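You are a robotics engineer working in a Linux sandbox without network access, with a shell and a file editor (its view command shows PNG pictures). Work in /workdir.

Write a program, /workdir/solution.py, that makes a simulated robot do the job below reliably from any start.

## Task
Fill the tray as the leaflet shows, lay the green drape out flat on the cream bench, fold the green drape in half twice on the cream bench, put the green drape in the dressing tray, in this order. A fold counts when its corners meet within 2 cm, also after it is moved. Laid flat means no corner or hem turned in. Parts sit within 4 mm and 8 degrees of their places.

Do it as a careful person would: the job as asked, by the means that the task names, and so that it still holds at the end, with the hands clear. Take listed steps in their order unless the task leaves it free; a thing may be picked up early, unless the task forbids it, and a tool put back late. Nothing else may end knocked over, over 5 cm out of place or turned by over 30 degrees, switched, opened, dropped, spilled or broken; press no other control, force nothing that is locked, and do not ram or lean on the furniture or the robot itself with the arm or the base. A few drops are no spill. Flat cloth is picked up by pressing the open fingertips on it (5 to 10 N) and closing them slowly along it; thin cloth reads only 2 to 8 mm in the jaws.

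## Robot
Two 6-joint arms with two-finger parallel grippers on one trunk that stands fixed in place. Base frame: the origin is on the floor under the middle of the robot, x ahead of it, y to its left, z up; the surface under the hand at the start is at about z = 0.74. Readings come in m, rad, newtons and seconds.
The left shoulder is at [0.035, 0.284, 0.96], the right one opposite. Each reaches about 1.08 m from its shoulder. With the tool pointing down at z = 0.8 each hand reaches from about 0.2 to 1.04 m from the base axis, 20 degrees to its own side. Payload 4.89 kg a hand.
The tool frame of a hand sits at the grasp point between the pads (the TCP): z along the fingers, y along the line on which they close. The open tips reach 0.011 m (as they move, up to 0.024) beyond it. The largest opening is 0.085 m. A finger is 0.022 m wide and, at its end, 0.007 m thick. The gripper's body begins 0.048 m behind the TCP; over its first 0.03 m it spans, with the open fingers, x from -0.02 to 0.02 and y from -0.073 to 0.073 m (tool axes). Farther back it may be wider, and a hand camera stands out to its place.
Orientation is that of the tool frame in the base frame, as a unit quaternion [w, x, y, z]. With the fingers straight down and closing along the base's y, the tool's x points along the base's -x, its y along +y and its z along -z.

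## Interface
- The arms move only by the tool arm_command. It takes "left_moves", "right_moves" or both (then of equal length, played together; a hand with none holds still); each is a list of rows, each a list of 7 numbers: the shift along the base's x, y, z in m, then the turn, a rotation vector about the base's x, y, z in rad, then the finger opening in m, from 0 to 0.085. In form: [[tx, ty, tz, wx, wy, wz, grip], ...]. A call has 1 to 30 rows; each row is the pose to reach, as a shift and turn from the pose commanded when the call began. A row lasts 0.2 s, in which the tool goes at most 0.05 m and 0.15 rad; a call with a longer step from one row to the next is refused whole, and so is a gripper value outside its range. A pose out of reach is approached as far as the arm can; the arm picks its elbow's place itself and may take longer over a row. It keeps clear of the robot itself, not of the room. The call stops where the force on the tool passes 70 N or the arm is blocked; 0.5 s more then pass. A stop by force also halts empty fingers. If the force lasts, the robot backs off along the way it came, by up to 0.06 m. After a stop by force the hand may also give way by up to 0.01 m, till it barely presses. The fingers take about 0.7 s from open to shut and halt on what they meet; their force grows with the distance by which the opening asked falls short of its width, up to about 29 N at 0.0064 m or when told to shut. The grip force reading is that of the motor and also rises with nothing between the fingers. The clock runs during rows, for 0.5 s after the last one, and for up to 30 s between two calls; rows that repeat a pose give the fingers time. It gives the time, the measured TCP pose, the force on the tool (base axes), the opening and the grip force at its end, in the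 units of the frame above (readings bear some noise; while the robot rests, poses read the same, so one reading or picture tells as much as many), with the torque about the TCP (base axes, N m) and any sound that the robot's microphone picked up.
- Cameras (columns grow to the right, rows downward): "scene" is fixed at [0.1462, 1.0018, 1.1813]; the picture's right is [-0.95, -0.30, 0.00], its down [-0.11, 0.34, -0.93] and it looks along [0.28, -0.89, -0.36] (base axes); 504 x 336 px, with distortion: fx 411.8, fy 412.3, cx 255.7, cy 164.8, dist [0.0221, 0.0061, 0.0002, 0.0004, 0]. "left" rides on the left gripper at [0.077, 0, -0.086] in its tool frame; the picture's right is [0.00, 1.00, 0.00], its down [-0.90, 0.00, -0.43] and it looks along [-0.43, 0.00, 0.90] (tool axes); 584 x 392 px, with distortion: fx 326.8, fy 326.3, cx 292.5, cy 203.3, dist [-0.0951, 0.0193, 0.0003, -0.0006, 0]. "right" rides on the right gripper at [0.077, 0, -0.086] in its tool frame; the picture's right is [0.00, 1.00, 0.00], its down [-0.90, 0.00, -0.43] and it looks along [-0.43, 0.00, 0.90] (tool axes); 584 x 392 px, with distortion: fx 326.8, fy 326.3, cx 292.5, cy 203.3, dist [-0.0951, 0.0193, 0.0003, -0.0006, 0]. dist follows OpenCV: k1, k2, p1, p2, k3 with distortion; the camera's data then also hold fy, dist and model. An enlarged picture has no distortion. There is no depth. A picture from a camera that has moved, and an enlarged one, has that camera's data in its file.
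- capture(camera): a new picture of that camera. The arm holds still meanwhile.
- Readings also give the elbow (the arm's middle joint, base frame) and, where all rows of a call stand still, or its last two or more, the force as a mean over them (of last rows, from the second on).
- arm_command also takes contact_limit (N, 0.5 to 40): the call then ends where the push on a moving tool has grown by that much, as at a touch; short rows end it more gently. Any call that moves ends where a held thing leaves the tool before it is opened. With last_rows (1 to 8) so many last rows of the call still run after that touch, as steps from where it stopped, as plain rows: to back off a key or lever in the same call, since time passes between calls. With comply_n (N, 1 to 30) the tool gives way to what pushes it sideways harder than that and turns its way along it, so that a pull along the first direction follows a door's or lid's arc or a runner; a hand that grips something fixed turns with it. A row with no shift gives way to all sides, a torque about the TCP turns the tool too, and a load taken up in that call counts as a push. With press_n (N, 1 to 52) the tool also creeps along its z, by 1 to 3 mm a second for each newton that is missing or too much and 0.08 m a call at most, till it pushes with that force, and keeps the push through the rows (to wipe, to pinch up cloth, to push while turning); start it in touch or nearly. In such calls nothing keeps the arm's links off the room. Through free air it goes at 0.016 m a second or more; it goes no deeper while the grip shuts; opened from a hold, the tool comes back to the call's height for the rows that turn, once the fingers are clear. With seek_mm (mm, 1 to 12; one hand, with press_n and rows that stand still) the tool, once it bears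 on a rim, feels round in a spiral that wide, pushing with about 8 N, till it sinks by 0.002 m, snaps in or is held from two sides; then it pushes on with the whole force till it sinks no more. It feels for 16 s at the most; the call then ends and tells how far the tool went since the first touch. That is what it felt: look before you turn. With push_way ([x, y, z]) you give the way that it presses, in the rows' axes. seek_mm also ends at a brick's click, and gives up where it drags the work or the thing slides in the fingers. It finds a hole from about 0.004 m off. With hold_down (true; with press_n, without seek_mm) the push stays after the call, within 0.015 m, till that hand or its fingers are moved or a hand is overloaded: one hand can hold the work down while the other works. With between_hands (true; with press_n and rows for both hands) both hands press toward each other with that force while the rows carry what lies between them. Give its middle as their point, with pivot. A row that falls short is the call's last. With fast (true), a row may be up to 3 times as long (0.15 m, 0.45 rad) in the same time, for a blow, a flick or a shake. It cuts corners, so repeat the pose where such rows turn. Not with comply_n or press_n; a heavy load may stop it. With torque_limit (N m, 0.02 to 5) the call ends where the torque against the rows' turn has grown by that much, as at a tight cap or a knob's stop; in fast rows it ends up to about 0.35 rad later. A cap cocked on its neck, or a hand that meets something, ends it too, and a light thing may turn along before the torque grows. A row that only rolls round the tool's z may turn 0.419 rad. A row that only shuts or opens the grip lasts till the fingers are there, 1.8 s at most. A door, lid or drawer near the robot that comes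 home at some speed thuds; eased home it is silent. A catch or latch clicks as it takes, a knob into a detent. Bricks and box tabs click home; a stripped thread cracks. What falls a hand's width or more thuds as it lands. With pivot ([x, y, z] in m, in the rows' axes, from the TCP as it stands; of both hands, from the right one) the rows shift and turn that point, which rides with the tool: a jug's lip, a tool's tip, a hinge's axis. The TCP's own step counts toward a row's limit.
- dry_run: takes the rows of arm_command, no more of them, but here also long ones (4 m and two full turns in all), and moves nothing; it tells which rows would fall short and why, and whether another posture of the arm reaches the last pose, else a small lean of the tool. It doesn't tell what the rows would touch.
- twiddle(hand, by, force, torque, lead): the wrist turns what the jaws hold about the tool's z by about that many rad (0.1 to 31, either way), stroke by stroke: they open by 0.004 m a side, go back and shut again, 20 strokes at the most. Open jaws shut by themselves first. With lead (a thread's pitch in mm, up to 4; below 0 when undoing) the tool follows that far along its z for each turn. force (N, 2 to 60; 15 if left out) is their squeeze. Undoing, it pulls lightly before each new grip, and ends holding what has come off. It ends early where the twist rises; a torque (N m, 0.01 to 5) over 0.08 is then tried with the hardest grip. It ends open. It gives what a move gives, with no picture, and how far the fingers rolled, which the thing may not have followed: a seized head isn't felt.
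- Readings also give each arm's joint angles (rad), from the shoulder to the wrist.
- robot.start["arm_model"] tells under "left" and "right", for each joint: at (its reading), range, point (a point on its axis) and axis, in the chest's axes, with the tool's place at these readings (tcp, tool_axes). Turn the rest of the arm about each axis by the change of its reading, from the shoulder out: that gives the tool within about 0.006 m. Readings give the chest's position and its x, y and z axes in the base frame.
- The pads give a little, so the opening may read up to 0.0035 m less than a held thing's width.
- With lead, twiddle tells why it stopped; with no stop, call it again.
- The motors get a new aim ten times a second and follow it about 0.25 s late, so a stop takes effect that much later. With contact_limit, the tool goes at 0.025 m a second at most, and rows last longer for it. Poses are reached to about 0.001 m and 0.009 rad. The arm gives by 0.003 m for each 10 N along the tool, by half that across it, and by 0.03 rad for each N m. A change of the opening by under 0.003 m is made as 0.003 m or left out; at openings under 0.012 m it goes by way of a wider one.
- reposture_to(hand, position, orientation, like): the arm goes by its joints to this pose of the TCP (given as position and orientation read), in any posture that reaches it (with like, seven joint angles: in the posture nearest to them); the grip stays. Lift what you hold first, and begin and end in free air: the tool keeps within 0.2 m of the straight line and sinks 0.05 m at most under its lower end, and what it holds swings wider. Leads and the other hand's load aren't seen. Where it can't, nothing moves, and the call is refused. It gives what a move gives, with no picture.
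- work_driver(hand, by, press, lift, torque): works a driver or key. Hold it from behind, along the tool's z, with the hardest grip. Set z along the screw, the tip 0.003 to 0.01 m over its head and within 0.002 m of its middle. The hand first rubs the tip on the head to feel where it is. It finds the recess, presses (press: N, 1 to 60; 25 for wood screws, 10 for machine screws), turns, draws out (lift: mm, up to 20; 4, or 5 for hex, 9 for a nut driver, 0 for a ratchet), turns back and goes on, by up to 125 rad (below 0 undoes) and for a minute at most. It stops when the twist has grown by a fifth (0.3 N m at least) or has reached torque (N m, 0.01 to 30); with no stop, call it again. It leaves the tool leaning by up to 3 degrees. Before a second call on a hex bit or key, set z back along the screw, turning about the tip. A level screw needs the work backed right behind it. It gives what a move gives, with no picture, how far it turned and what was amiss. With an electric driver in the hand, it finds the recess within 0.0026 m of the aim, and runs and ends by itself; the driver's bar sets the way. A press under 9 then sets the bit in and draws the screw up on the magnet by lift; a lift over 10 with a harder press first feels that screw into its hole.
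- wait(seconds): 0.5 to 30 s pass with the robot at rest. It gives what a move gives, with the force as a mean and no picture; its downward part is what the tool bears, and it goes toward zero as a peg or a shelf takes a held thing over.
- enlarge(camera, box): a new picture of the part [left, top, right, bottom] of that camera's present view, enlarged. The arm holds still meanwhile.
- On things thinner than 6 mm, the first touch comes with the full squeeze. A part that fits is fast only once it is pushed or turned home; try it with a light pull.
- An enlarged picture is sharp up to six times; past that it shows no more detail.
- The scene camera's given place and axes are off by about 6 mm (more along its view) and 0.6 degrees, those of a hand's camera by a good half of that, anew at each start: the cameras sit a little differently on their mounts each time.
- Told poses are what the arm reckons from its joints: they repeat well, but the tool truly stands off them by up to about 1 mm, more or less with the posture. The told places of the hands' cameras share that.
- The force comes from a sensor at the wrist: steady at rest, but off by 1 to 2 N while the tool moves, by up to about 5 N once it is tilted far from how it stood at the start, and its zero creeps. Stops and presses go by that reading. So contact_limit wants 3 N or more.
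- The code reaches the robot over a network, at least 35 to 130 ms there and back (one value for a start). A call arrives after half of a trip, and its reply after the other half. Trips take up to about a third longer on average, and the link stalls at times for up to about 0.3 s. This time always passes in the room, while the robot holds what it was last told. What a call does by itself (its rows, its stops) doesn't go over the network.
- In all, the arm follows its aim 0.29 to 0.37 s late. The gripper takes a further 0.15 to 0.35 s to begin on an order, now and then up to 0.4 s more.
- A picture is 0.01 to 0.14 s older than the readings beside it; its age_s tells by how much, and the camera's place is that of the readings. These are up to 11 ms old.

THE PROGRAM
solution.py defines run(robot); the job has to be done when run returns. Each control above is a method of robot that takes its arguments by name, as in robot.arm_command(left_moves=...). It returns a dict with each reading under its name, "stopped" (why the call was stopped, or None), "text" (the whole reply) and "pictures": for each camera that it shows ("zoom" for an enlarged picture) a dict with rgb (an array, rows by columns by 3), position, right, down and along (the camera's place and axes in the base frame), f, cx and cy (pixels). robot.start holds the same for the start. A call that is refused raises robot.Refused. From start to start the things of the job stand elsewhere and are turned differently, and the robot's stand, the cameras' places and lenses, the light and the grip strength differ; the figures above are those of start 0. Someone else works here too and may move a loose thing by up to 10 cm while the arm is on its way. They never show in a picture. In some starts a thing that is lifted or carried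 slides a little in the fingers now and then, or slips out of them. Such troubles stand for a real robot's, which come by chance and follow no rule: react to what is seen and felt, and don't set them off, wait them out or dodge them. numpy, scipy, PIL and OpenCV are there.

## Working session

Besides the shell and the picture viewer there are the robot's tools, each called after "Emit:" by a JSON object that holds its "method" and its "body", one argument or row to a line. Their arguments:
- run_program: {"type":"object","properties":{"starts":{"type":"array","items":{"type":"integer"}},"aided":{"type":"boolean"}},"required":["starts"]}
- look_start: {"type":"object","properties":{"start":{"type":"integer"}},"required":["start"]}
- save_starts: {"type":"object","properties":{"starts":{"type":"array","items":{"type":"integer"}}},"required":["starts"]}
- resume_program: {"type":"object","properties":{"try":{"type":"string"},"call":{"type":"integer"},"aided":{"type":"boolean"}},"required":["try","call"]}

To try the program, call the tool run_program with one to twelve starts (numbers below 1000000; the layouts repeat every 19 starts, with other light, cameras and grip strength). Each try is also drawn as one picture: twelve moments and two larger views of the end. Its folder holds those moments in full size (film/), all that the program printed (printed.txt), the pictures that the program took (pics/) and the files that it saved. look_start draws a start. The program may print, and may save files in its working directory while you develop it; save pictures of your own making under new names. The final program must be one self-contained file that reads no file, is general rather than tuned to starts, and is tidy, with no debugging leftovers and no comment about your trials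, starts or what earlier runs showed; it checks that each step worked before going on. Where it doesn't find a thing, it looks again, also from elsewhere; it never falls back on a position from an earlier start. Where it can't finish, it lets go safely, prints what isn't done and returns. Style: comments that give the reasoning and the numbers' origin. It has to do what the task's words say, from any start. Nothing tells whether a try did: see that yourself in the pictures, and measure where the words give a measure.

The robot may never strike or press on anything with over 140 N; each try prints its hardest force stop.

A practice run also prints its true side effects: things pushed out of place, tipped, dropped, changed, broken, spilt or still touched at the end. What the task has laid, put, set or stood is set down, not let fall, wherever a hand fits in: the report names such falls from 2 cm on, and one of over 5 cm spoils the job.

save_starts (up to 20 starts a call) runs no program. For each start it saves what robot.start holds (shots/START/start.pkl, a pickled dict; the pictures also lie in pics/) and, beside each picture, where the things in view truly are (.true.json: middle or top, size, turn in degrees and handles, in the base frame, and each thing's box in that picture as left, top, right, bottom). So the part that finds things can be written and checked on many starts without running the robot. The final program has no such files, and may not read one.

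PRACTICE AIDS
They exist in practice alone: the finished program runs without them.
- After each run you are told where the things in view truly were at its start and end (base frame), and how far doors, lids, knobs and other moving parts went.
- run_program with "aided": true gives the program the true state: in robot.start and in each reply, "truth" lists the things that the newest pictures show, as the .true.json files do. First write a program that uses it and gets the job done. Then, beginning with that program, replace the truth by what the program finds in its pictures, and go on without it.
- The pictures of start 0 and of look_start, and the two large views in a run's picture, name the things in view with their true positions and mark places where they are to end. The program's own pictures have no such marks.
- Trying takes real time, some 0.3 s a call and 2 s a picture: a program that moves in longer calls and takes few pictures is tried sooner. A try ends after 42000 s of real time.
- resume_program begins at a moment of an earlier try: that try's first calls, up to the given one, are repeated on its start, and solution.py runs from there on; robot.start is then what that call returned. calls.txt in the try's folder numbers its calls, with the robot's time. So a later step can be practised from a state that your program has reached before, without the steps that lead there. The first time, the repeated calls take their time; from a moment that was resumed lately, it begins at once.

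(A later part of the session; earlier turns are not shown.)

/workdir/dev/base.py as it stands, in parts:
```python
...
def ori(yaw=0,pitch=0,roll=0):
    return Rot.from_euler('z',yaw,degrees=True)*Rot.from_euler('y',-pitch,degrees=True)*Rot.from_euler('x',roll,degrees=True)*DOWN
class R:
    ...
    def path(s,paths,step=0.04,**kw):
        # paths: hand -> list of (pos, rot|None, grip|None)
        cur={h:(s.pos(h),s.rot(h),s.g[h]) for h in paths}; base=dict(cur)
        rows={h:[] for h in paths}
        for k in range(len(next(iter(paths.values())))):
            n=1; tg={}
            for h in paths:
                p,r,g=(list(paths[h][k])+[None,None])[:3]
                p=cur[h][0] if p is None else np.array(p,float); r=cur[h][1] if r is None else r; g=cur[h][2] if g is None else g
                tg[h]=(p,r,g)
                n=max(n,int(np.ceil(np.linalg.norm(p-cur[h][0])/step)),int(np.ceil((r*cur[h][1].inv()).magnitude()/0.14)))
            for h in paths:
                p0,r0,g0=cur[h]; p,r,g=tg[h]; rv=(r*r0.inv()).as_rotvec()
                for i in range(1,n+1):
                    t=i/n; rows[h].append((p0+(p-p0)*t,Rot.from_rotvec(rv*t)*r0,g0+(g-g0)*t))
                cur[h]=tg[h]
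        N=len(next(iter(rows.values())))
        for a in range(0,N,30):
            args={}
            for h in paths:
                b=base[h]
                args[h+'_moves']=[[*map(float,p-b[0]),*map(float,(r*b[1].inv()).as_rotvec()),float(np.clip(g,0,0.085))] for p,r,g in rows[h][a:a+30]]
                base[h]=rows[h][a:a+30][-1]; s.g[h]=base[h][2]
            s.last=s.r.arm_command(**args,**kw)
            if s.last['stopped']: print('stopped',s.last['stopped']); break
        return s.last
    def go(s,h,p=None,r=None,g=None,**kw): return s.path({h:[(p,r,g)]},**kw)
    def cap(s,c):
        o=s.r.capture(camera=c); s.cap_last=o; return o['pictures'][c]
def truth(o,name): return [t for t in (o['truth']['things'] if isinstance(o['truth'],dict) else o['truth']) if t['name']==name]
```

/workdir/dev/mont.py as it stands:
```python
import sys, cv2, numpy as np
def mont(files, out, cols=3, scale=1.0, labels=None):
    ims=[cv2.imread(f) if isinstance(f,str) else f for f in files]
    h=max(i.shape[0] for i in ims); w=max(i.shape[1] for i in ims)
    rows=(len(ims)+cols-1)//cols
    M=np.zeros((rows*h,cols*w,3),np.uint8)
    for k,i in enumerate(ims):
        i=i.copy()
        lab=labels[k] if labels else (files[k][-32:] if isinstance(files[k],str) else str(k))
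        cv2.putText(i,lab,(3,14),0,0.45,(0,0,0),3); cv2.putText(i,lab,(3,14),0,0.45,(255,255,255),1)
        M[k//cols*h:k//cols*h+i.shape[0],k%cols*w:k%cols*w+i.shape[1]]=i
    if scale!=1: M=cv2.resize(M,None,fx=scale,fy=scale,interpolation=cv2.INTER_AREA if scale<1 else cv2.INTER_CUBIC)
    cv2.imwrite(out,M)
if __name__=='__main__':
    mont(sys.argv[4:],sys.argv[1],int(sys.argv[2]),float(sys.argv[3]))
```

View /workdir/out/a.png

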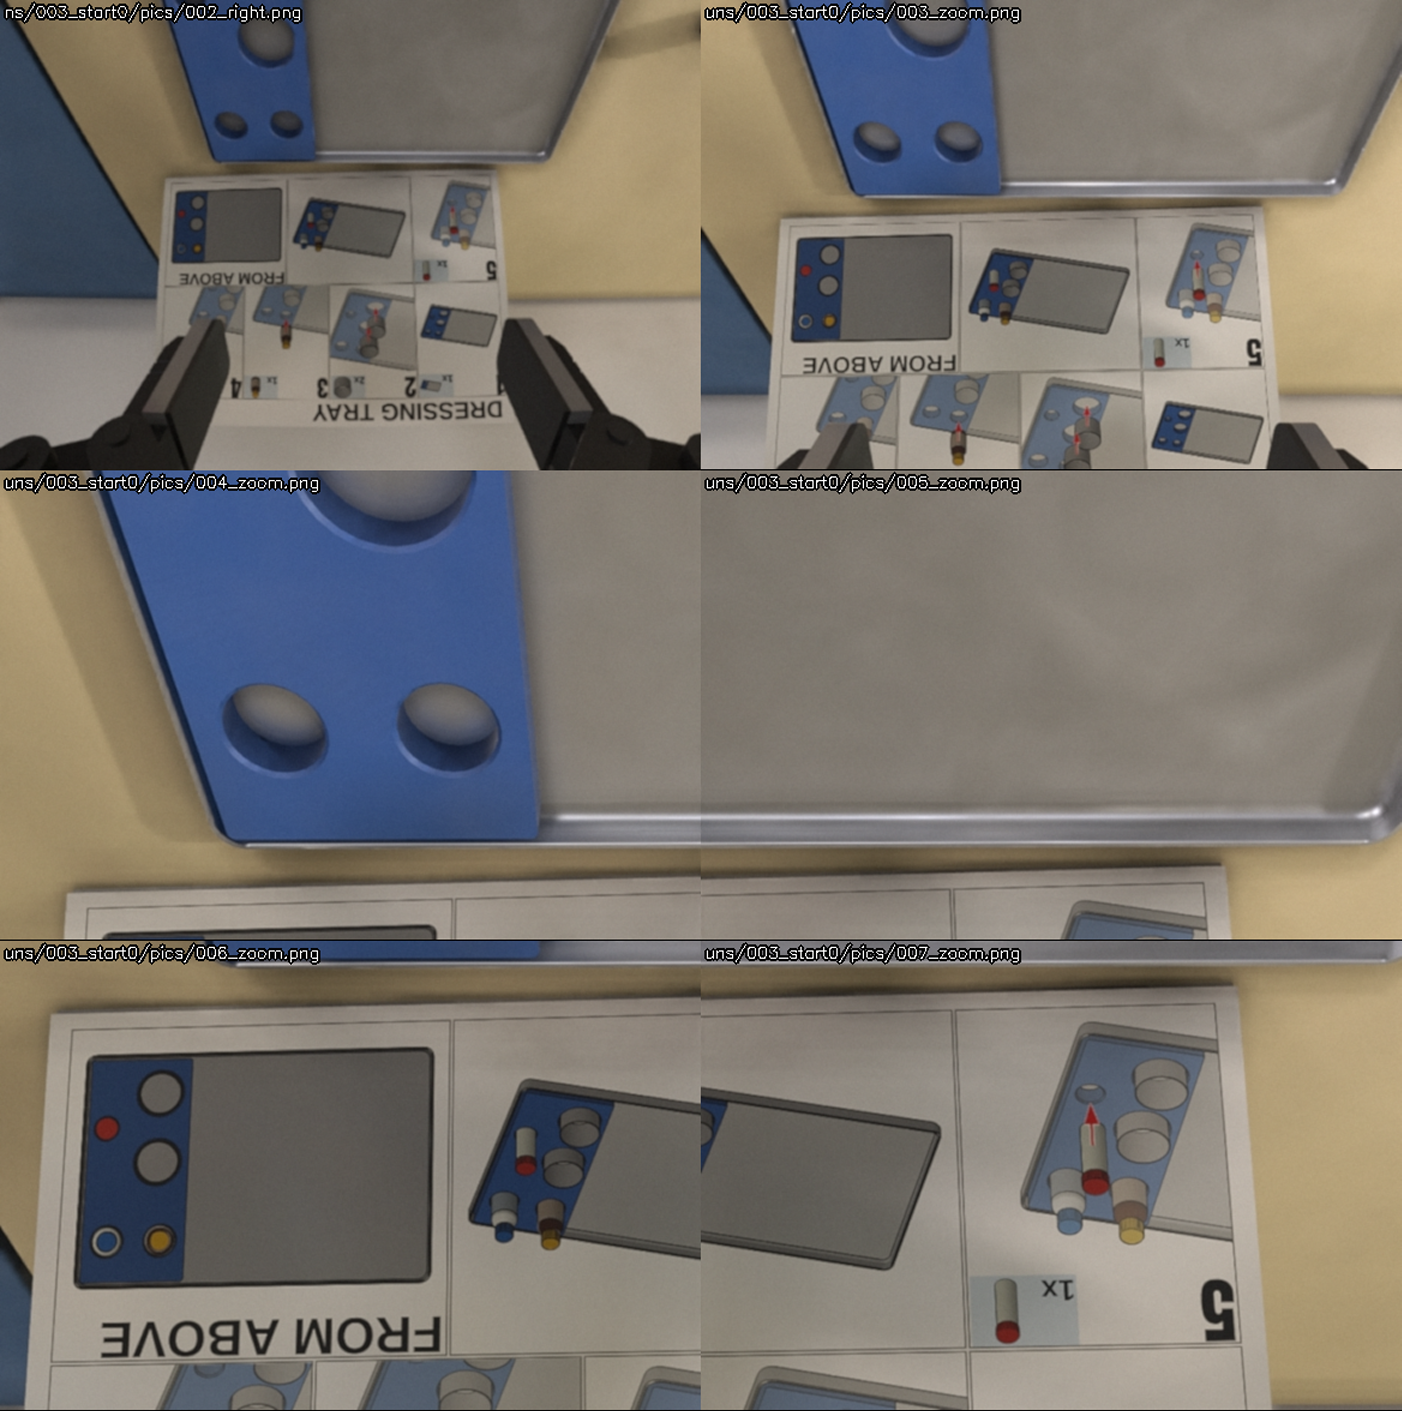

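```bash
cd /workdir; cat >> dev/base.py <<'E'
def drape(o):
    t=truth(o,'green drape')
    return t[0] if t else None
def rep(o,h,tag=''):
    print(tag,'t',o['time'],h,o[h+'_position'],'F',o[h+'_ft_force'],'w',o[h+'_grip_width'],o[h+'_grip_force'],o['stopped'])
def look_at(cam_pos,target,up=(0,0,1),flip=False):
    # tool pose that puts the hand camera at cam_pos looking at target
    a=np.array(target,float)-cam_pos; a/=np.linalg.norm(a)
    r=np.cross(up,a); r/=np.linalg.norm(r)
    if flip: r=-r
    d=np.cross(a,r)
    C=np.array([[0,1,0],[-0.903,0,-0.43],[-0.43,0,0.903]]).T
    Rm=Rot.from_matrix(np.array([r,d,a]).T@C.T)
    return np.array(cam_pos)-Rm.apply([0.077,0,-0.086]),Rm
E
cat > dev/e2.py <<'E'
def run(robot):
    b=R(robot); T0=time.time()
    d=drape(robot.start); c=np.array(d['own_corners'][1])
    p=c+[0.022,0.022,0]
    r=ori(-45)
    b.go('left',[p[0],p[1],0.86],r,0.035); b.cap('left')
    o=b.go('left',[p[0],p[1],0.775]); rep(o,'left')
    o=b.go('left',[p[0],p[1],0.75],contact_limit=4,step=0.005); rep(o,'left'); print(o['text'][:200])
    o=robot.arm_command(left_moves=[[0,0,0,0,0,0,0.035]]*4,press_n=7); rep(o,'left'); b.cap('left')
    o=robot.arm_command(left_moves=[[0,0,0,0,0,0,g] for g in np.linspace(0.032,0,10)]+[[0,0,0,0,0,0,0]]*2,press_n=7); rep(o,'left'); b.cap('left')
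    b.last=o; b.g['left']=0
    o=b.go('left',[p[0],p[1],0.85],step=0.02); rep(o,'left'); b.cap('left')
    o=b.go('left',[0.62,0.22,1.38],step=0.03); rep(o,'left'); b.cap('left'); b.cap('scene'); print(drape(b.cap_last))
    pp,rr=look_at(np.array([0.55,-0.3,1.1]),[0.62,0.22,1.1])
    o=b.go('right',pp,rr);rep(o,'right'); b.cap('right'); print(drape(b.cap_last))
    print(time.time()-T0)
E
cat dev/base.py dev/e2.py > solution.py
```

```text
(no output)
```

Emit:
{"method": "run_program", "body": {
  "starts": [0],
  "aided": true
}}

```text
start 0: the program ran to its end; ended at 20 s after 15 calls; force stops 0; side effects: drape is still touched; picture: runs/004_start0/film.png
truly, at the start (base frame, m): steel gallipot middle [0.43, -0.166, 0.76], turned 42.0 degrees; steel gallipot middle [0.464, -0.307, 0.76], turned -86.0 degrees; small iodine vial middle [0.644, -0.008, 0.779], turned -84.0 degrees; small spirit vial middle [0.484, -0.41, 0.779], turned 13.0 degrees; capped suture tube middle [0.469, -0.565, 0.778], turned -139.0 degrees; green drape middle [0.643, 0.197, 0.761], its own corners [[0.613, 0.203, 0.741], [0.556, 0.103, 0.741], [0.687, 0.202, 0.741], [0.689, 0.344, 0.741]], 22% lying open; cream bench top [0.773, -0.079, 0.74], turned -90.0 degrees; dressing tray top [0.673, -0.264, 0.744], turned -90.0 degrees; dressing tray middle [0.673, -0.324, 0.751], turned -90.0 degrees; leaflet middle [0.931, -0.386, 0.873], turned -88.0 degrees
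truly, at the end (base frame, m): steel gallipot middle [0.43, -0.166, 0.76], turned 42.0 degrees; steel gallipot middle [0.464, -0.307, 0.76], turned -86.0 degrees; small iodine vial middle [0.644, -0.008, 0.779], turned -84.0 degrees; small spirit vial middle [0.484, -0.41, 0.779], turned 13.0 degrees; capped suture tube middle [0.469, -0.565, 0.778], turned -139.0 degrees; green drape middle [0.614, 0.228, 1.102], its own corners [[0.61, 0.237, 1.01], [0.608, 0.214, 1.335], [0.601, 0.234, 1.027], [0.561, 0.208, 0.842]], 14% lying open; cream bench top [0.773, -0.079, 0.74], turned -90.0 degrees; dressing tray top [0.673, -0.264, 0.744], turned -90.0 degrees; dressing tray middle [0.673, -0.324, 0.751], turned -90.0 degrees
 t 3.3 left [0.5788, 0.1252, 0.7748] F [-0.3, 0.2, 0.5] w 0.0356 0.0 None
stopped stopped in row 4 (left hand): the force on the tool changed by as much as was asked; the commanded pose now lies on the row's line, as far along as the tool got
 t 4.7 left [0.5786, 0.1253, 0.7661] F [0.7, -0.2, 2.3] w 0.0356 0.2 stopped in row 4 (left hand): the force on the tool changed by as much as was asked; the commanded pose now lies on the row's line, as far along as the tool got
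time: 4.7
left_position: [0.5786, 0.1253, 0.7661]
left_orientation: [-0.003, 0.381, 0.925, 0.002]
left_ft_force: [0.7, -0.2, 2.3]
left_ft_torque: [0.09, 0.04, -0.01]
left_grip_width: 0.0356
left_grip_
 t 6.2 left [0.5785, 0.1252, 0.7656] F [0.5, 0.1, 6.4] w 0.0361 0.9 None
 t 9.7 left [0.5788, 0.125, 0.7667] F [1.1, 0.9, 5.7] w 0.0025 18.7 None
 t 11.5 left [0.5774, 0.1251, 0.8477] F [0.3, -0.1, -1.0] w 0.0025 18.8 None
 t 16.1 left [0.6193, 0.2202, 1.3803] F [0.5, 0.1, 0.1] w 0.0025 18.3 None
{'name': 'green drape', 'centre': [0.617, 0.23, 1.102], 'corners': [[0.695, 0.164, 0.987], [0.666, 0.316, 1.008], [0.545, 0.309, 0.93], [0.618, 0.128, 0.948]], 'top_z': 1.365, 'own_corners': [[0.622, 0.25, 1.011], [0.609, 0.214, 1.335], [0.632, 0.242, 1.029], [0.548, 0.235, 0.844]], 'lies_open': 0.15}
 t 19.5 right [0.5647, -0.19, 1.1328] F [1.9, 1.4, 0.6] w 0.0851 0.1 None
{'name': 'green drape', 'centre': [0.614, 0.228, 1.102], 'corners': [[0.705, 0.198, 0.988], [0.633, 0.329, 1.006], [0.527, 0.275, 0.926], [0.654, 0.127, 0.951]], 'top_z': 1.365, 'own_corners': [[0.609, 0.237, 1.011], [0.608, 0.214, 1.335], [0.6, 0.234, 1.027], [0.56, 0.207, 0.842]], 'lies_open': 0.14}
114.65340495109558
```

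```bash
cd /workdir; D=$(ls -d runs/* | tail -1); python3 dev/mont.py out/a.png 3 0.9 $(ls $D/pics/*.png | grep -v 000_)
```

```text
(no output)
```

View /workdir/out/a.png

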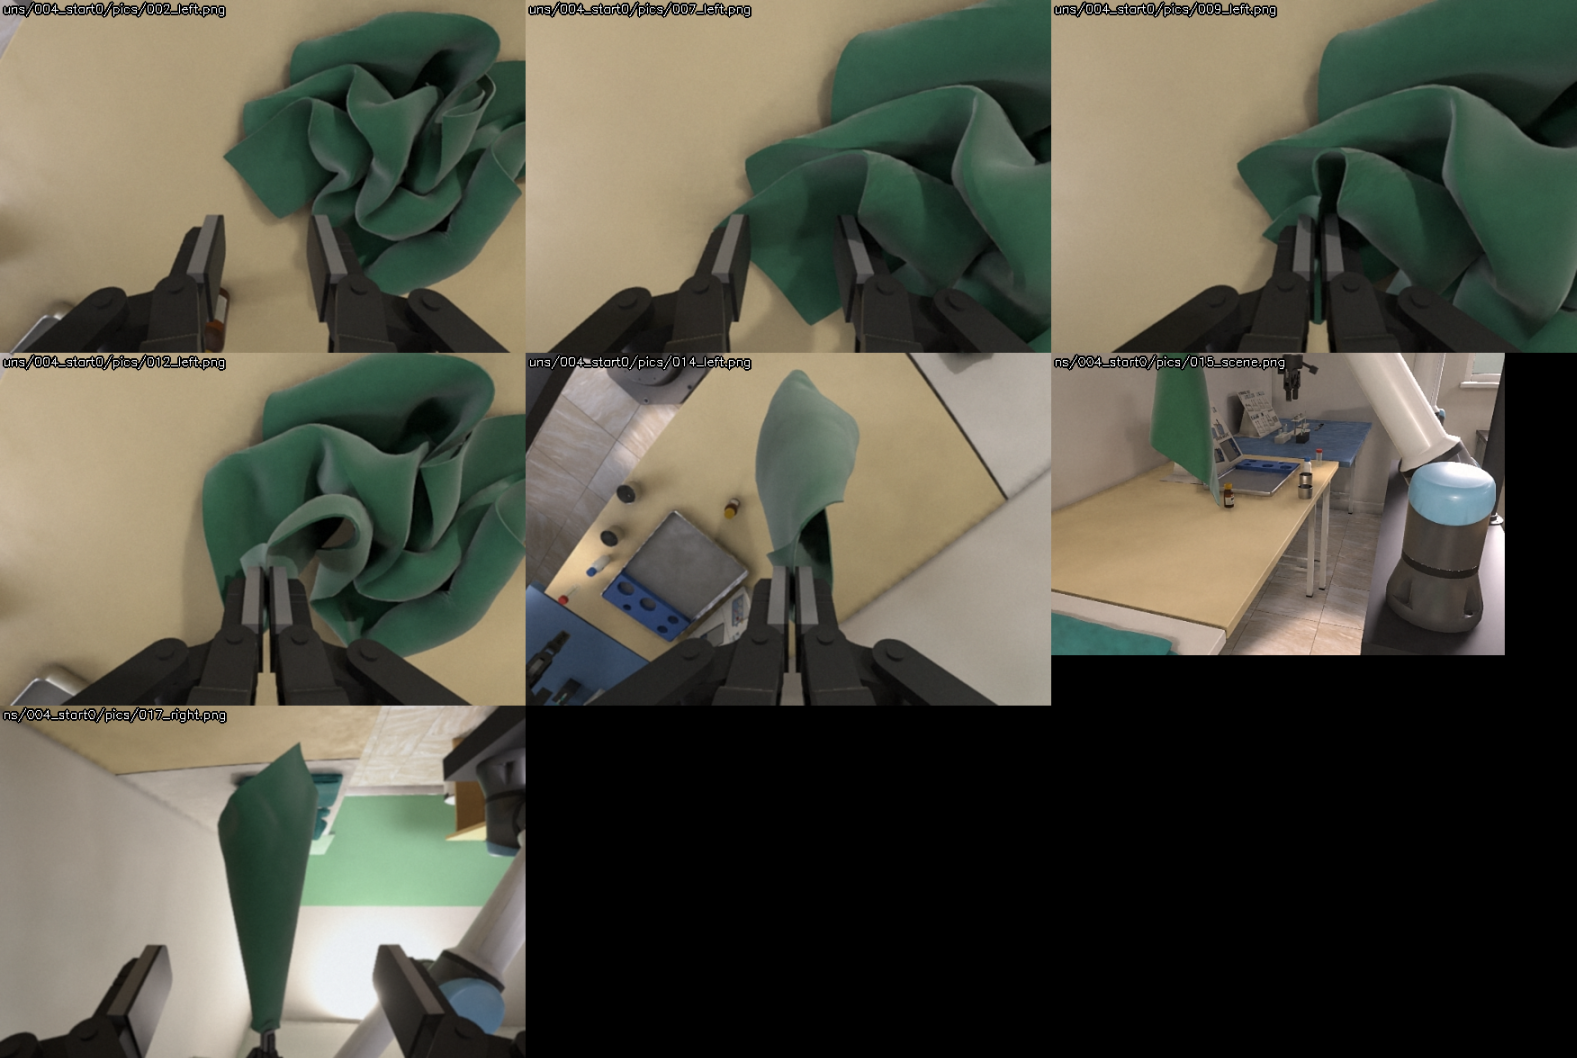

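```bash
cd /workdir; which gcc g++ cc; cat > dev/cam.py <<'E'
import numpy as np, cv2, json, pickle
def load(path):
    d=json.load(open(path[:-4]+'.json')); d={k:(np.array(v) if isinstance(v,list) else v) for k,v in d.items()}
    d['rgb']=cv2.imread(path)[:,:,::-1].copy(); return d
def KD(p): return np.array([[p['f'],0,p['cx']],[0,p.get('fy',p['f']),p['cy']],[0,0,1.]]), np.array(p.get('dist',np.zeros(5)),float)
def AX(p): return np.array([p['right'],p['down'],p['along']],float)
def proj(p,X):
    K,D=KD(p); X=np.asarray(X,float); c=(X-p['position'])@AX(p).T
    x=c[...,0]/c[...,2]; y=c[...,1]/c[...,2]; r2=x*x+y*y; s=1+D[0]*r2+D[1]*r2*r2+D[4]*r2**3
    xd=x*s+2*D[2]*x*y+D[3]*(r2+2*x*x); yd=y*s+D[2]*(r2+2*y*y)+2*D[3]*x*y
    return np.stack([K[0,0]*xd+K[0,2],K[1,1]*yd+K[1,2]],-1)
def back(p,uv,z):
    K,D=KD(p); n=cv2.undistortPoints(np.asarray(uv,float).reshape(-1,1,2),K,D).reshape(-1,2)
    d=np.c_[n,np.ones(len(n))]@AX(p); return p['position']+d*((z-p['position'][2])/d[:,2])[:,None]
def ortho(p,x0,x1,y0,y1,z,res):
    xs=np.arange(x1,x0,-res); ys=np.arange(y1,y0,-res)
    X=np.stack([*np.meshgrid(xs,ys,indexing='ij'),np.full((len(xs),len(ys)),z)],-1)
    uv=proj(p,X).astype(np.float32); return cv2.remap(p['rgb'],uv[...,0],uv[...,1],cv2.INTER_LINEAR)
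def things(i):
    T={}
    for c in ['scene','left','right']:
        for t in json.load(open(f'/workdir/shots/{i}/pics/000_{c}.true.json'))['things']:
            T[(t['name'],tuple(t.get('centre',t.get('top'))))]=t
    return list(T.values())
E
cat > dev/t1.py <<'E'
import sys; sys.path.insert(0,'dev')
from cam import *
res=[]
for i in range(19):
    p=load(f'shots/{i}/pics/000_right.png'); tr=[t for t in things(i) if t['name']=='dressing tray' and 'centre' in t][0]['centre']
    row=[]
    im=ortho(p,tr[0]-.15,tr[0]+.15,tr[1]-.22,tr[1]-.05,0.76,0.0005).astype(float)
    m=(im[...,2]>1.35*im[...,0]+5).astype(np.uint8)
    res.append(im)
A=np.median(res,0).astype(np.uint8); 
A=cv2.resize(A,None,fx=1.5,fy=1.5)
for k in range(0,30): cv2.line(A,(0,k*30),(8,k*30),(255,255,255)); cv2.line(A,(k*30,0),(k*30,8),(255,255,255))
cv2.imwrite('out/a.png',A[:,:,::-1])
for i in range(19):
    t=[t for t in things(i) if t['name']=='green drape'][0]; b=[t for t in things(i) if t['name']=='cream bench'][0]['top']
    print(i,np.round(np.array(t['own_corners'])-[*t['centre'][:2],0.74],3).tolist())
E
python3 dev/t1.py
```

```text
which: no gcc in (/usr/local/sbin:/usr/local/bin:/usr/sbin:/usr/bin:/sbin:/bin)
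which: no g++ in (/usr/local/sbin:/usr/local/bin:/usr/sbin:/usr/bin:/sbin:/bin)
which: no cc in (/usr/local/sbin:/usr/local/bin:/usr/sbin:/usr/bin:/sbin:/bin)
Traceback (most recent call last):
  File "/workdir/dev/t1.py", line 5, in <module>
    p=load(f'shots/{i}/pics/000_right.png'); tr=[t for t in things(i) if t['name']=='dressing tray' and 'centre' in t][0]['centre']
                                                ~~~~~~~~~~~~~~~~~~~~~~~~~~~~~~~~~~~~~~~~~~~~~~~~~~~~~~~~~~~~~~~~~~~~~~^^^
IndexError: list index out of range
```

View /workdir/out/a.png

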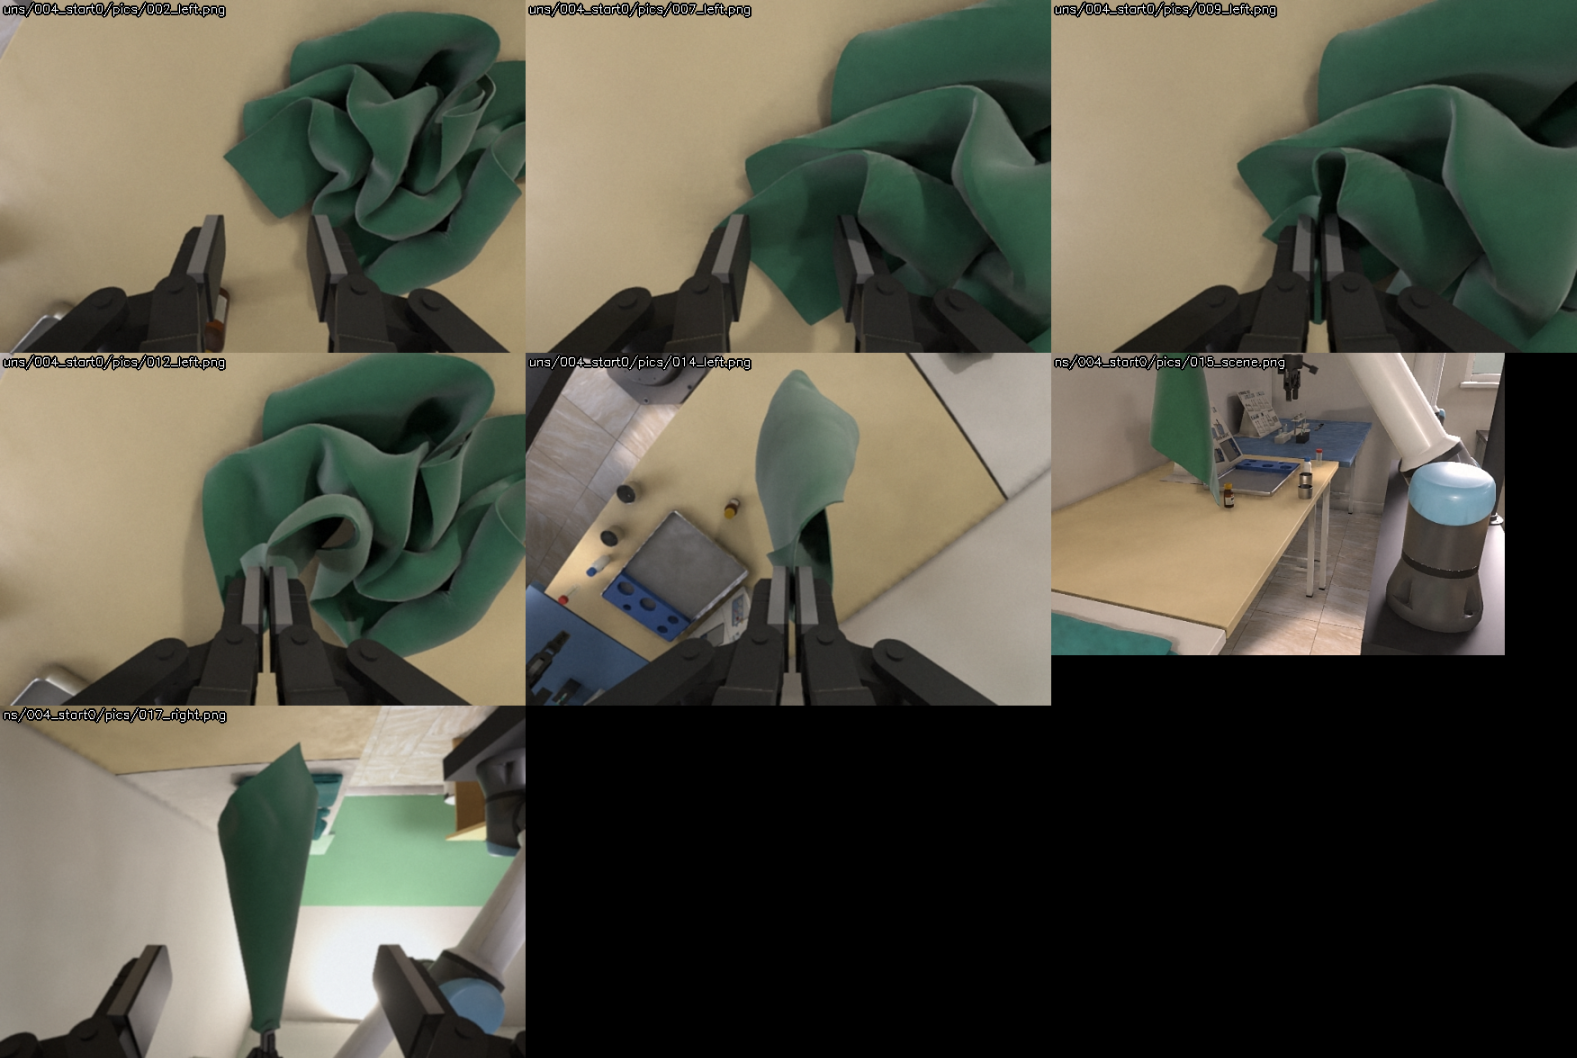

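```bash
cd /workdir; cat > dev/t1.py <<'E'
import sys; sys.path.insert(0,'dev')
from cam import *
res=[]
for i in range(19):
    p=load(f'shots/{i}/pics/000_right.png'); b=[t for t in things(i) if t['name']=='cream bench'][0]['top']; tr=[b[0]-0.1,b[1]-0.245]
    im=ortho(p,tr[0]-.15,tr[0]+.15,tr[1]-.22,tr[1]-.05,0.76,0.0005)[:600,:340].astype(float)
    res.append(im)
A=np.median(res,0).astype(np.uint8); 
for k in range(0,30): cv2.line(A,(0,k*20),(8,k*20),(255,255,255)); cv2.line(A,(k*20,0),(k*20,8),(255,255,255))
cv2.imwrite('out/a.png',A[:,:,::-1])
for i in range(0,19,3):
    t=[t for t in things(i) if t['name']=='green drape'][0]
    print(i,np.round(np.array(t['own_corners'])-[*t['centre'][:2],0.74],3).tolist())
E
rm out/a.png; python3 dev/t1.py
```

```text
0 [[-0.03, 0.006, 0.001], [-0.087, -0.094, 0.001], [0.044, 0.005, 0.001], [0.046, 0.147, 0.001]]
3 [[-0.037, 0.005, 0.001], [-0.087, -0.094, 0.001], [0.065, 0.015, 0.004], [0.072, 0.144, 0.009]]
6 [[-0.025, 0.019, 0.001], [-0.099, -0.078, 0.001], [0.053, -0.003, 0.001], [0.078, 0.114, 0.001]]
9 [[-0.031, 0.014, 0.001], [-0.127, -0.052, 0.001], [0.062, -0.018, 0.002], [0.145, 0.091, 0.009]]
12 [[-0.037, 0.018, 0.001], [-0.066, -0.109, 0.001], [0.041, 0.03, 0.001], [0.015, 0.146, 0.003]]
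15 [[-0.032, 0.006, 0.001], [-0.069, -0.113, 0.001], [0.039, 0.016, 0.001], [0.069, 0.147, 0.01]]
18 [[-0.028, 0.027, 0.001], [-0.126, -0.041, 0.001], [0.051, -0.017, 0.001], [0.103, 0.134, 0.007]]
```

View /workdir/out/a.png

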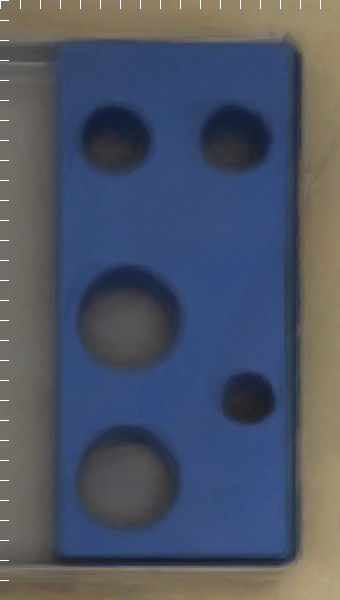

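```bash
cd /workdir; cat > dev/e3.py <<'E'
HOLES={'g0':(-0.01,-0.114),'g1':(-0.09,-0.114),'small iodine vial':(0.08,-0.108),'small spirit vial':(0.08,-0.168),'capped suture tube':(-0.05,-0.174)}
def down_view(x,y,z,yaw=0):
    r=ori(yaw,-25.4); return np.array([x,y,z])-r.apply([0.077,0,-0.086]),r
def run(robot):
    b=R(robot); T0=time.time(); o=robot.start
    be=truth(o,'cream bench')[0]['top']; tr=np.array([be[0]-0.1,be[1]-0.245])
    p,r=down_view(0.62,-0.2,1.28)
    b.path({'right':[(p,r)],'left':[([0.5,0.5,1.1],None)]}); b.cap('right')
    p,r=down_view(0.62,0.05,1.28); b.go('right',p,r); b.cap('right')
    c=tr+[0,-0.14]
    for yaw in (0,90,-80):
        r=ori(yaw); p=np.array([*c,0.93])+r.apply([0.035,0,0]); b.go('right',p,r); b.cap('right')
    print('real',time.time()-T0,b.last['time'])
    for key,h in HOLES.items():
        pot=key[0]=='g'; name='steel gallipot' if pot else key
        b.go('right',[0.6,-0.2,1.1],ori(0)); b.cap('right'); b.cap('left');b.cap('scene')
        ts=[t for t in truth(b.cap_last,name) if not(abs(t['centre'][0]-tr[0])<0.13 and abs(t['centre'][1]-tr[1])<0.2)]
        if not ts: print('not seen',name); continue
        c=ts[0]['centre']
        b.go('right',[c[0],c[1],0.89],ori(0),0.075 if pot else 0.055); b.cap('right')
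        c2=min(truth(b.cap_last,name),key=lambda t:np.linalg.norm(np.array(t['centre'])-c))['centre']
        if np.linalg.norm(np.array(c2)-c)>0.002: print('MOVED',name,c,c2); c=c2; b.go('right',[c[0],c[1],0.89])
        z=0.782 if pot else 0.795
        o=b.go('right',[c[0],c[1],z],step=0.025); rep(o,'right',name)
        o=b.go('right',None,None,0.0); rep(o,'right','grip'); b.cap('right')
        t=tr+h
        o=b.path({'right':[([c[0],c[1],z+0.095],),([t[0],t[1],z+0.095],),([t[0],t[1],z+0.03],)]}); rep(o,'right','over'); b.cap('right')
        print([ (q['centre'],q['tilt']) for q in truth(b.cap_last,name)])
        o=b.go('right',[t[0],t[1],z-0.002],step=0.005,contact_limit=5); rep(o,'right','in')
        w=o['right_grip_width']
        b.go('right',None,None,min(0.085,w+0.016))
        b.go('right',[t[0],t[1],0.9]); b.cap('right'); print(t,[ (q['centre'],q['tilt']) for q in truth(b.cap_last,name)])
    b.go('right',[0.55,-0.25,1.05],ori(0),0.085); b.cap('right')
    print('real',time.time()-T0,b.last['time'])
E
sed -i "s/print('stopped',s.last\['stopped'\])/print('stopped',s.last['stopped'][:70])/; s/o\[h+'_grip_force'\],o\['stopped'\])/o[h+'_grip_force'],(o['stopped'] or '')[:0])/" dev/base.py
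cat dev/base.py dev/e3.py > solution.py
```

```text
(no output)
```

Emit:
{"method": "run_program", "body": {
  "starts": [8,7],
  "aided": true
}}

```text
start 8: the program ran to its end; ended at 100 s after 87 calls; force stops 0; side effects: none; picture: runs/005_start8/film.png
truly, at the start (base frame, m): steel gallipot middle [0.563, 0.042, 0.76], turned 68.0 degrees; steel gallipot middle [0.539, -0.19, 0.76], turned 112.0 degrees; small iodine vial middle [0.552, -0.042, 0.779], turned -107.0 degrees; small spirit vial middle [0.534, -0.306, 0.779], turned 164.0 degrees; capped suture tube middle [0.499, -0.391, 0.778], turned -130.0 degrees; green drape middle [0.751, 0.179, 0.759], its own corners [[0.721, 0.19, 0.741], [0.663, 0.083, 0.741], [0.805, 0.194, 0.741], [0.801, 0.321, 0.741]], 26% lying open; cream bench top [0.823, 0.021, 0.74], turned -90.0 degrees; dressing tray top [0.723, -0.164, 0.744], turned -90.0 degrees; dressing tray middle [0.723, -0.224, 0.751], turned -90.0 degrees; leaflet middle [0.986, -0.192, 0.873], turned -94.0 degrees
truly, at the end (base frame, m): steel gallipot middle [0.713, -0.337, 0.764], turned 68.0 degrees; steel gallipot middle [0.633, -0.337, 0.764], turned 113.0 degrees; small iodine vial middle [0.804, -0.329, 0.783], turned -101.0 degrees; small spirit vial middle [0.804, -0.389, 0.783], turned 174.0 degrees; capped suture tube middle [0.675, -0.396, 0.782], turned -129.0 degrees; green drape middle [0.751, 0.179, 0.759], its own corners [[0.721, 0.19, 0.741], [0.663, 0.083, 0.741], [0.805, 0.194, 0.741], [0.801, 0.321, 0.741]], 26% lying open; cream bench top [0.823, 0.021, 0.74], turned -90.0 degrees; dressing tray top [0.723, -0.164, 0.744], turned -90.0 degrees; dressing tray middle [0.723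, -0.224, 0.751], turned -90.0 degrees
 23.9 right [0.5632, 0.0423, 0.7826] F [-0.8, 0.3, 0.0] w 0.0765 0.0 
grip t 25.8 right [0.5631, 0.0423, 0.7826] F [-0.5, -0.1, 0.0] w 0.0504 22.7 
over t 29.8 right [0.7135, -0.3381, 0.8116] F [-0.3, 0.3, -0.4] w 0.0504 22.2 
[([0.713, -0.338, 0.789], 0), ([0.539, -0.19, 0.76], 0)]
stopped stopped in row 7 (right hand): the force on the tool changed by as muc
in t 32.0 right [0.7134, -0.3373, 0.7865] F [-0.4, 0.6, 1.1] w 0.0504 22.8 
[ 0.713 -0.338] [([0.713, -0.337, 0.764], 0), ([0.539, -0.19, 0.76], 0)]
steel gallipot t 40.4 right [0.5388, -0.1899, 0.7821] F [0.3, -0.1, -0.1] w 0.0752 0.0 
grip t 42.2 right [0.5392, -0.1903, 0.7821] F [0.2, 0.3, 0.3] w 0.0504 22.8 
over t 45.0 right [0.6332, -0.3376, 0.8119] F [-0.1, 0.6, -0.5] w 0.0504 22.6 
[([0.713, -0.337, 0.764], 0), ([0.634, -0.338, 0.79], 0)]
stopped stopped in row 7 (right hand): the force on the tool changed by as muc
in t 47.2 right [0.6332, -0.3372, 0.7859] F [2.0, 2.0, 0.3] w 0.0504 22.3 
[ 0.633 -0.338] [([0.713, -0.337, 0.764], 0), ([0.634, -0.337, 0.764], 0)]
small iodine vial t 56.4 right [0.5516, -0.0416, 0.7953] F [-0.1, 0.1, -0.3] w 0.0541 0.0 
grip t 58.4 right [0.5516, -0.0417, 0.7953] F [0.1, 0.4, 0.2] w 0.0317 22.9 
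over t 62.3 right [0.8034, -0.3322, 0.8249] F [0.2, 0.0, -0.5] w 0.0317 22.9 
[([0.803, -0.332, 0.808], 0)]
stopped stopped in row 5 (right hand): the force on the tool changed by as muc
in t 63.9 right [0.8038, -0.3322, 0.8151] F [0.4, 0.8, -0.2] w 0.0317 23.0 
[ 0.803 -0.332] [([0.805, -0.329, 0.783], 0)]
small spirit vial t 72.5 right [0.5343, -0.306, 0.7948] F [0.2, 0.4, -0.1] w 0.0536 0.1 
grip t 74.5 right [0.534, -0.3062, 0.7947] F [0.3, 0.7, -0.1] w 0.0317 23.5 
over t 77.8 right [0.8026, -0.3922, 0.8251] F [-0.2, 0.0, -0.1] w 0.0317 23.0 
[([0.803, -0.392, 0.809], 0)]
stopped stopped in row 5 (right hand): the force on the tool changed by as muc
in t 79.4 right [0.8033, -0.3916, 0.8146] F [0.5, 0.4, -0.1] w 0.0317 23.1 
[ 0.803 -0.392] [([0.804, -0.389, 0.783], 0)]
capped suture tube t 88.6 right [0.4996, -0.3912, 0.7953] F [0.3, 0.1, 0.3] w 0.0557 0.2 
grip t 90.6 right [0.4996, -0.3912, 0.7951] F [0.0, 0.1, -0.3] w 0.0253 22.6 
over t 93.3 right [0.6729, -0.3979, 0.8251] F [0.1, 0.4, 0.4] w 0.0253 22.8 
[([0.673, -0.398, 0.808], 0)]
stopped stopped in row 4 (right hand): the force on the tool changed by as muc
in t 94.8 right [0.6732, -0.3981, 0.8156] F [0.9, 0.7, 0.4] w 0.0253 22.9 
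[ 0.673 -0.398] [([0.675, -0.396, 0.782], 0)]
real 278.29260993003845 99.4

start 7: the program ran to its end; ended at 113 s after 88 calls; force stops 0; side effects: none; picture: runs/005_start7/film.png
truly, at the start (base frame, m): steel gallipot middle [0.612, 0.103, 0.76], turned -48.0 degrees; steel gallipot middle [0.642, 0.018, 0.76], turned -84.0 degrees; small iodine vial middle [0.625, -0.15, 0.779], turned -102.0 degrees; small spirit vial middle [0.6, -0.312, 0.779], turned -147.0 degrees; capped suture tube middle [0.594, -0.23, 0.778], turned 150.0 degrees; green drape middle [0.828, 0.314, 0.758], its own corners [[0.8, 0.34, 0.741], [0.72, 0.244, 0.741], [0.877, 0.313, 0.741], [0.908, 0.449, 0.741]], 26% lying open; cream bench top [0.923, 0.071, 0.74], turned -90.0 degrees; dressing tray top [0.823, -0.114, 0.744], turned -90.0 degrees; dressing tray middle [0.823, -0.174, 0.751], turned -90.0 degrees; leaflet middle [1.084, -0.264, 0.873], turned -89.0 degrees
truly, at the end (base frame, m): steel gallipot middle [0.813, -0.287, 0.764], turned -49.0 degrees; steel gallipot middle [0.733, -0.288, 0.764], turned -80.0 degrees; small iodine vial middle [0.611, -0.093, 0.756], turned -169.0 degrees; small spirit vial middle [0.905, -0.339, 0.783], turned -146.0 degrees; capped suture tube middle [0.775, -0.346, 0.782], turned 153.0 degrees; green drape middle [0.828, 0.314, 0.758], its own corners [[0.8, 0.34, 0.741], [0.72, 0.244, 0.741], [0.877, 0.313, 0.741], [0.908, 0.449, 0.741]], 26% lying open; cream bench top [0.923, 0.071, 0.74], turned -90.0 degrees; dressing tray top [0.823, -0.114, 0.744], turned -90.0 degrees; dressing tray middle [0.823, -0.174, 0.751], turned -90.0 degrees
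teel gallipot t 24.0 right [0.612, 0.103, 0.7828] F [0.0, 0.4, 0.4] w 0.0752 0.1 
grip t 26.2 right [0.612, 0.1031, 0.783] F [-0.4, 0.3, 3.0] w 0.0496 26.7 
over t 30.2 right [0.8133, -0.2885, 0.8116] F [-0.1, 0.4, -0.2] w 0.0496 26.9 
[([0.813, -0.288, 0.788], 0), ([0.642, 0.018, 0.76], 0)]
stopped stopped in row 7 (right hand): the force on the tool changed by as muc
in t 32.5 right [0.8133, -0.2874, 0.7869] F [-0.3, 0.2, 1.2] w 0.0496 26.6 
[ 0.813 -0.288] [([0.814, -0.287, 0.764], 0), ([0.642, 0.018, 0.76], 0)]
steel gallipot t 43.0 right [0.642, 0.0181, 0.7823] F [-0.1, 0.1, 0.5] w 0.0744 0.0 
grip t 45.1 right [0.642, 0.0181, 0.7823] F [-0.2, 0.1, 0.4] w 0.0504 26.4 
over t 48.6 right [0.7328, -0.2879, 0.8122] F [-0.1, 0.4, 0.2] w 0.0496 25.8 
[([0.814, -0.287, 0.764], 0), ([0.733, -0.288, 0.79], 0)]
stopped stopped in row 7 (right hand): the force on the tool changed by as muc
in t 50.8 right [0.7337, -0.2882, 0.7861] F [0.0, 0.0, 1.2] w 0.0496 25.4 
[ 0.733 -0.288] [([0.814, -0.287, 0.764], 0), ([0.734, -0.288, 0.764], 0)]
small iodine vial t 59.6 right [0.6251, -0.1504, 0.7956] F [0.0, -0.2, 0.5] w 0.0556 0.1 
grip t 61.8 right [0.6251, -0.1504, 0.7957] F [0.2, -0.1, 1.0] w 0.0316 27.0 
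stopped stopped in row 5 (right hand): the held thing left the tool; the comma
over t 63.5 right [0.6867, -0.1797, 0.8906] F [-0.3, 0.2, 0.3] w 0.0 19.4 
[([0.611, -0.093, 0.756], 90)]
in t 75.5 right [0.9033, -0.2818, 0.793] F [0.0, 0.3, 0.1] w 0.0 19.7 
[ 0.903 -0.282] [([0.611, -0.093, 0.756], 90)]
small spirit vial t 84.9 right [0.5997, -0.3116, 0.7949] F [0.1, -0.2, 0.3] w 0.0548 0.1 
grip t 86.5 right [0.5996, -0.3116, 0.795] F [0.0, 0.0, 0.3] w 0.0316 26.7 
over t 89.9 right [0.904, -0.3428, 0.8254] F [-0.2, 0.3, 0.4] w 0.0316 26.9 
[([0.904, -0.343, 0.809], 0)]
stopped stopped in row 5 (right hand): the force on the tool changed by as muc
in t 91.6 right [0.9034, -0.3421, 0.8145] F [0.6, 0.4, 0.0] w 0.0316 27.2 
[ 0.903 -0.342] [([0.905, -0.339, 0.783], 0)]
capped suture tube t 101.0 right [0.5941, -0.2297, 0.7946] F [0.0, 0.2, 0.5] w 0.0544 0.1 
grip t 102.5 right [0.594, -0.2299, 0.7946] F [0.1, 0.0, 0.4] w 0.0252 26.2 
over t 105.6 right [0.7732, -0.3485, 0.8252] F [0.0, 0.6, 0.4] w 0.0252 26.9 
[([0.774, -0.348, 0.809], 0)]
stopped stopped in row 5 (right hand): the force on the tool changed by as muc
in t 107.3 right [0.7736, -0.3474, 0.8136] F [0.3, -0.2, -0.4] w 0.0252 26.6 
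[ 0.773 -0.348] [([0.775, -0.346, 0.782], 0)]
real 303.91359210014343 112.6
```

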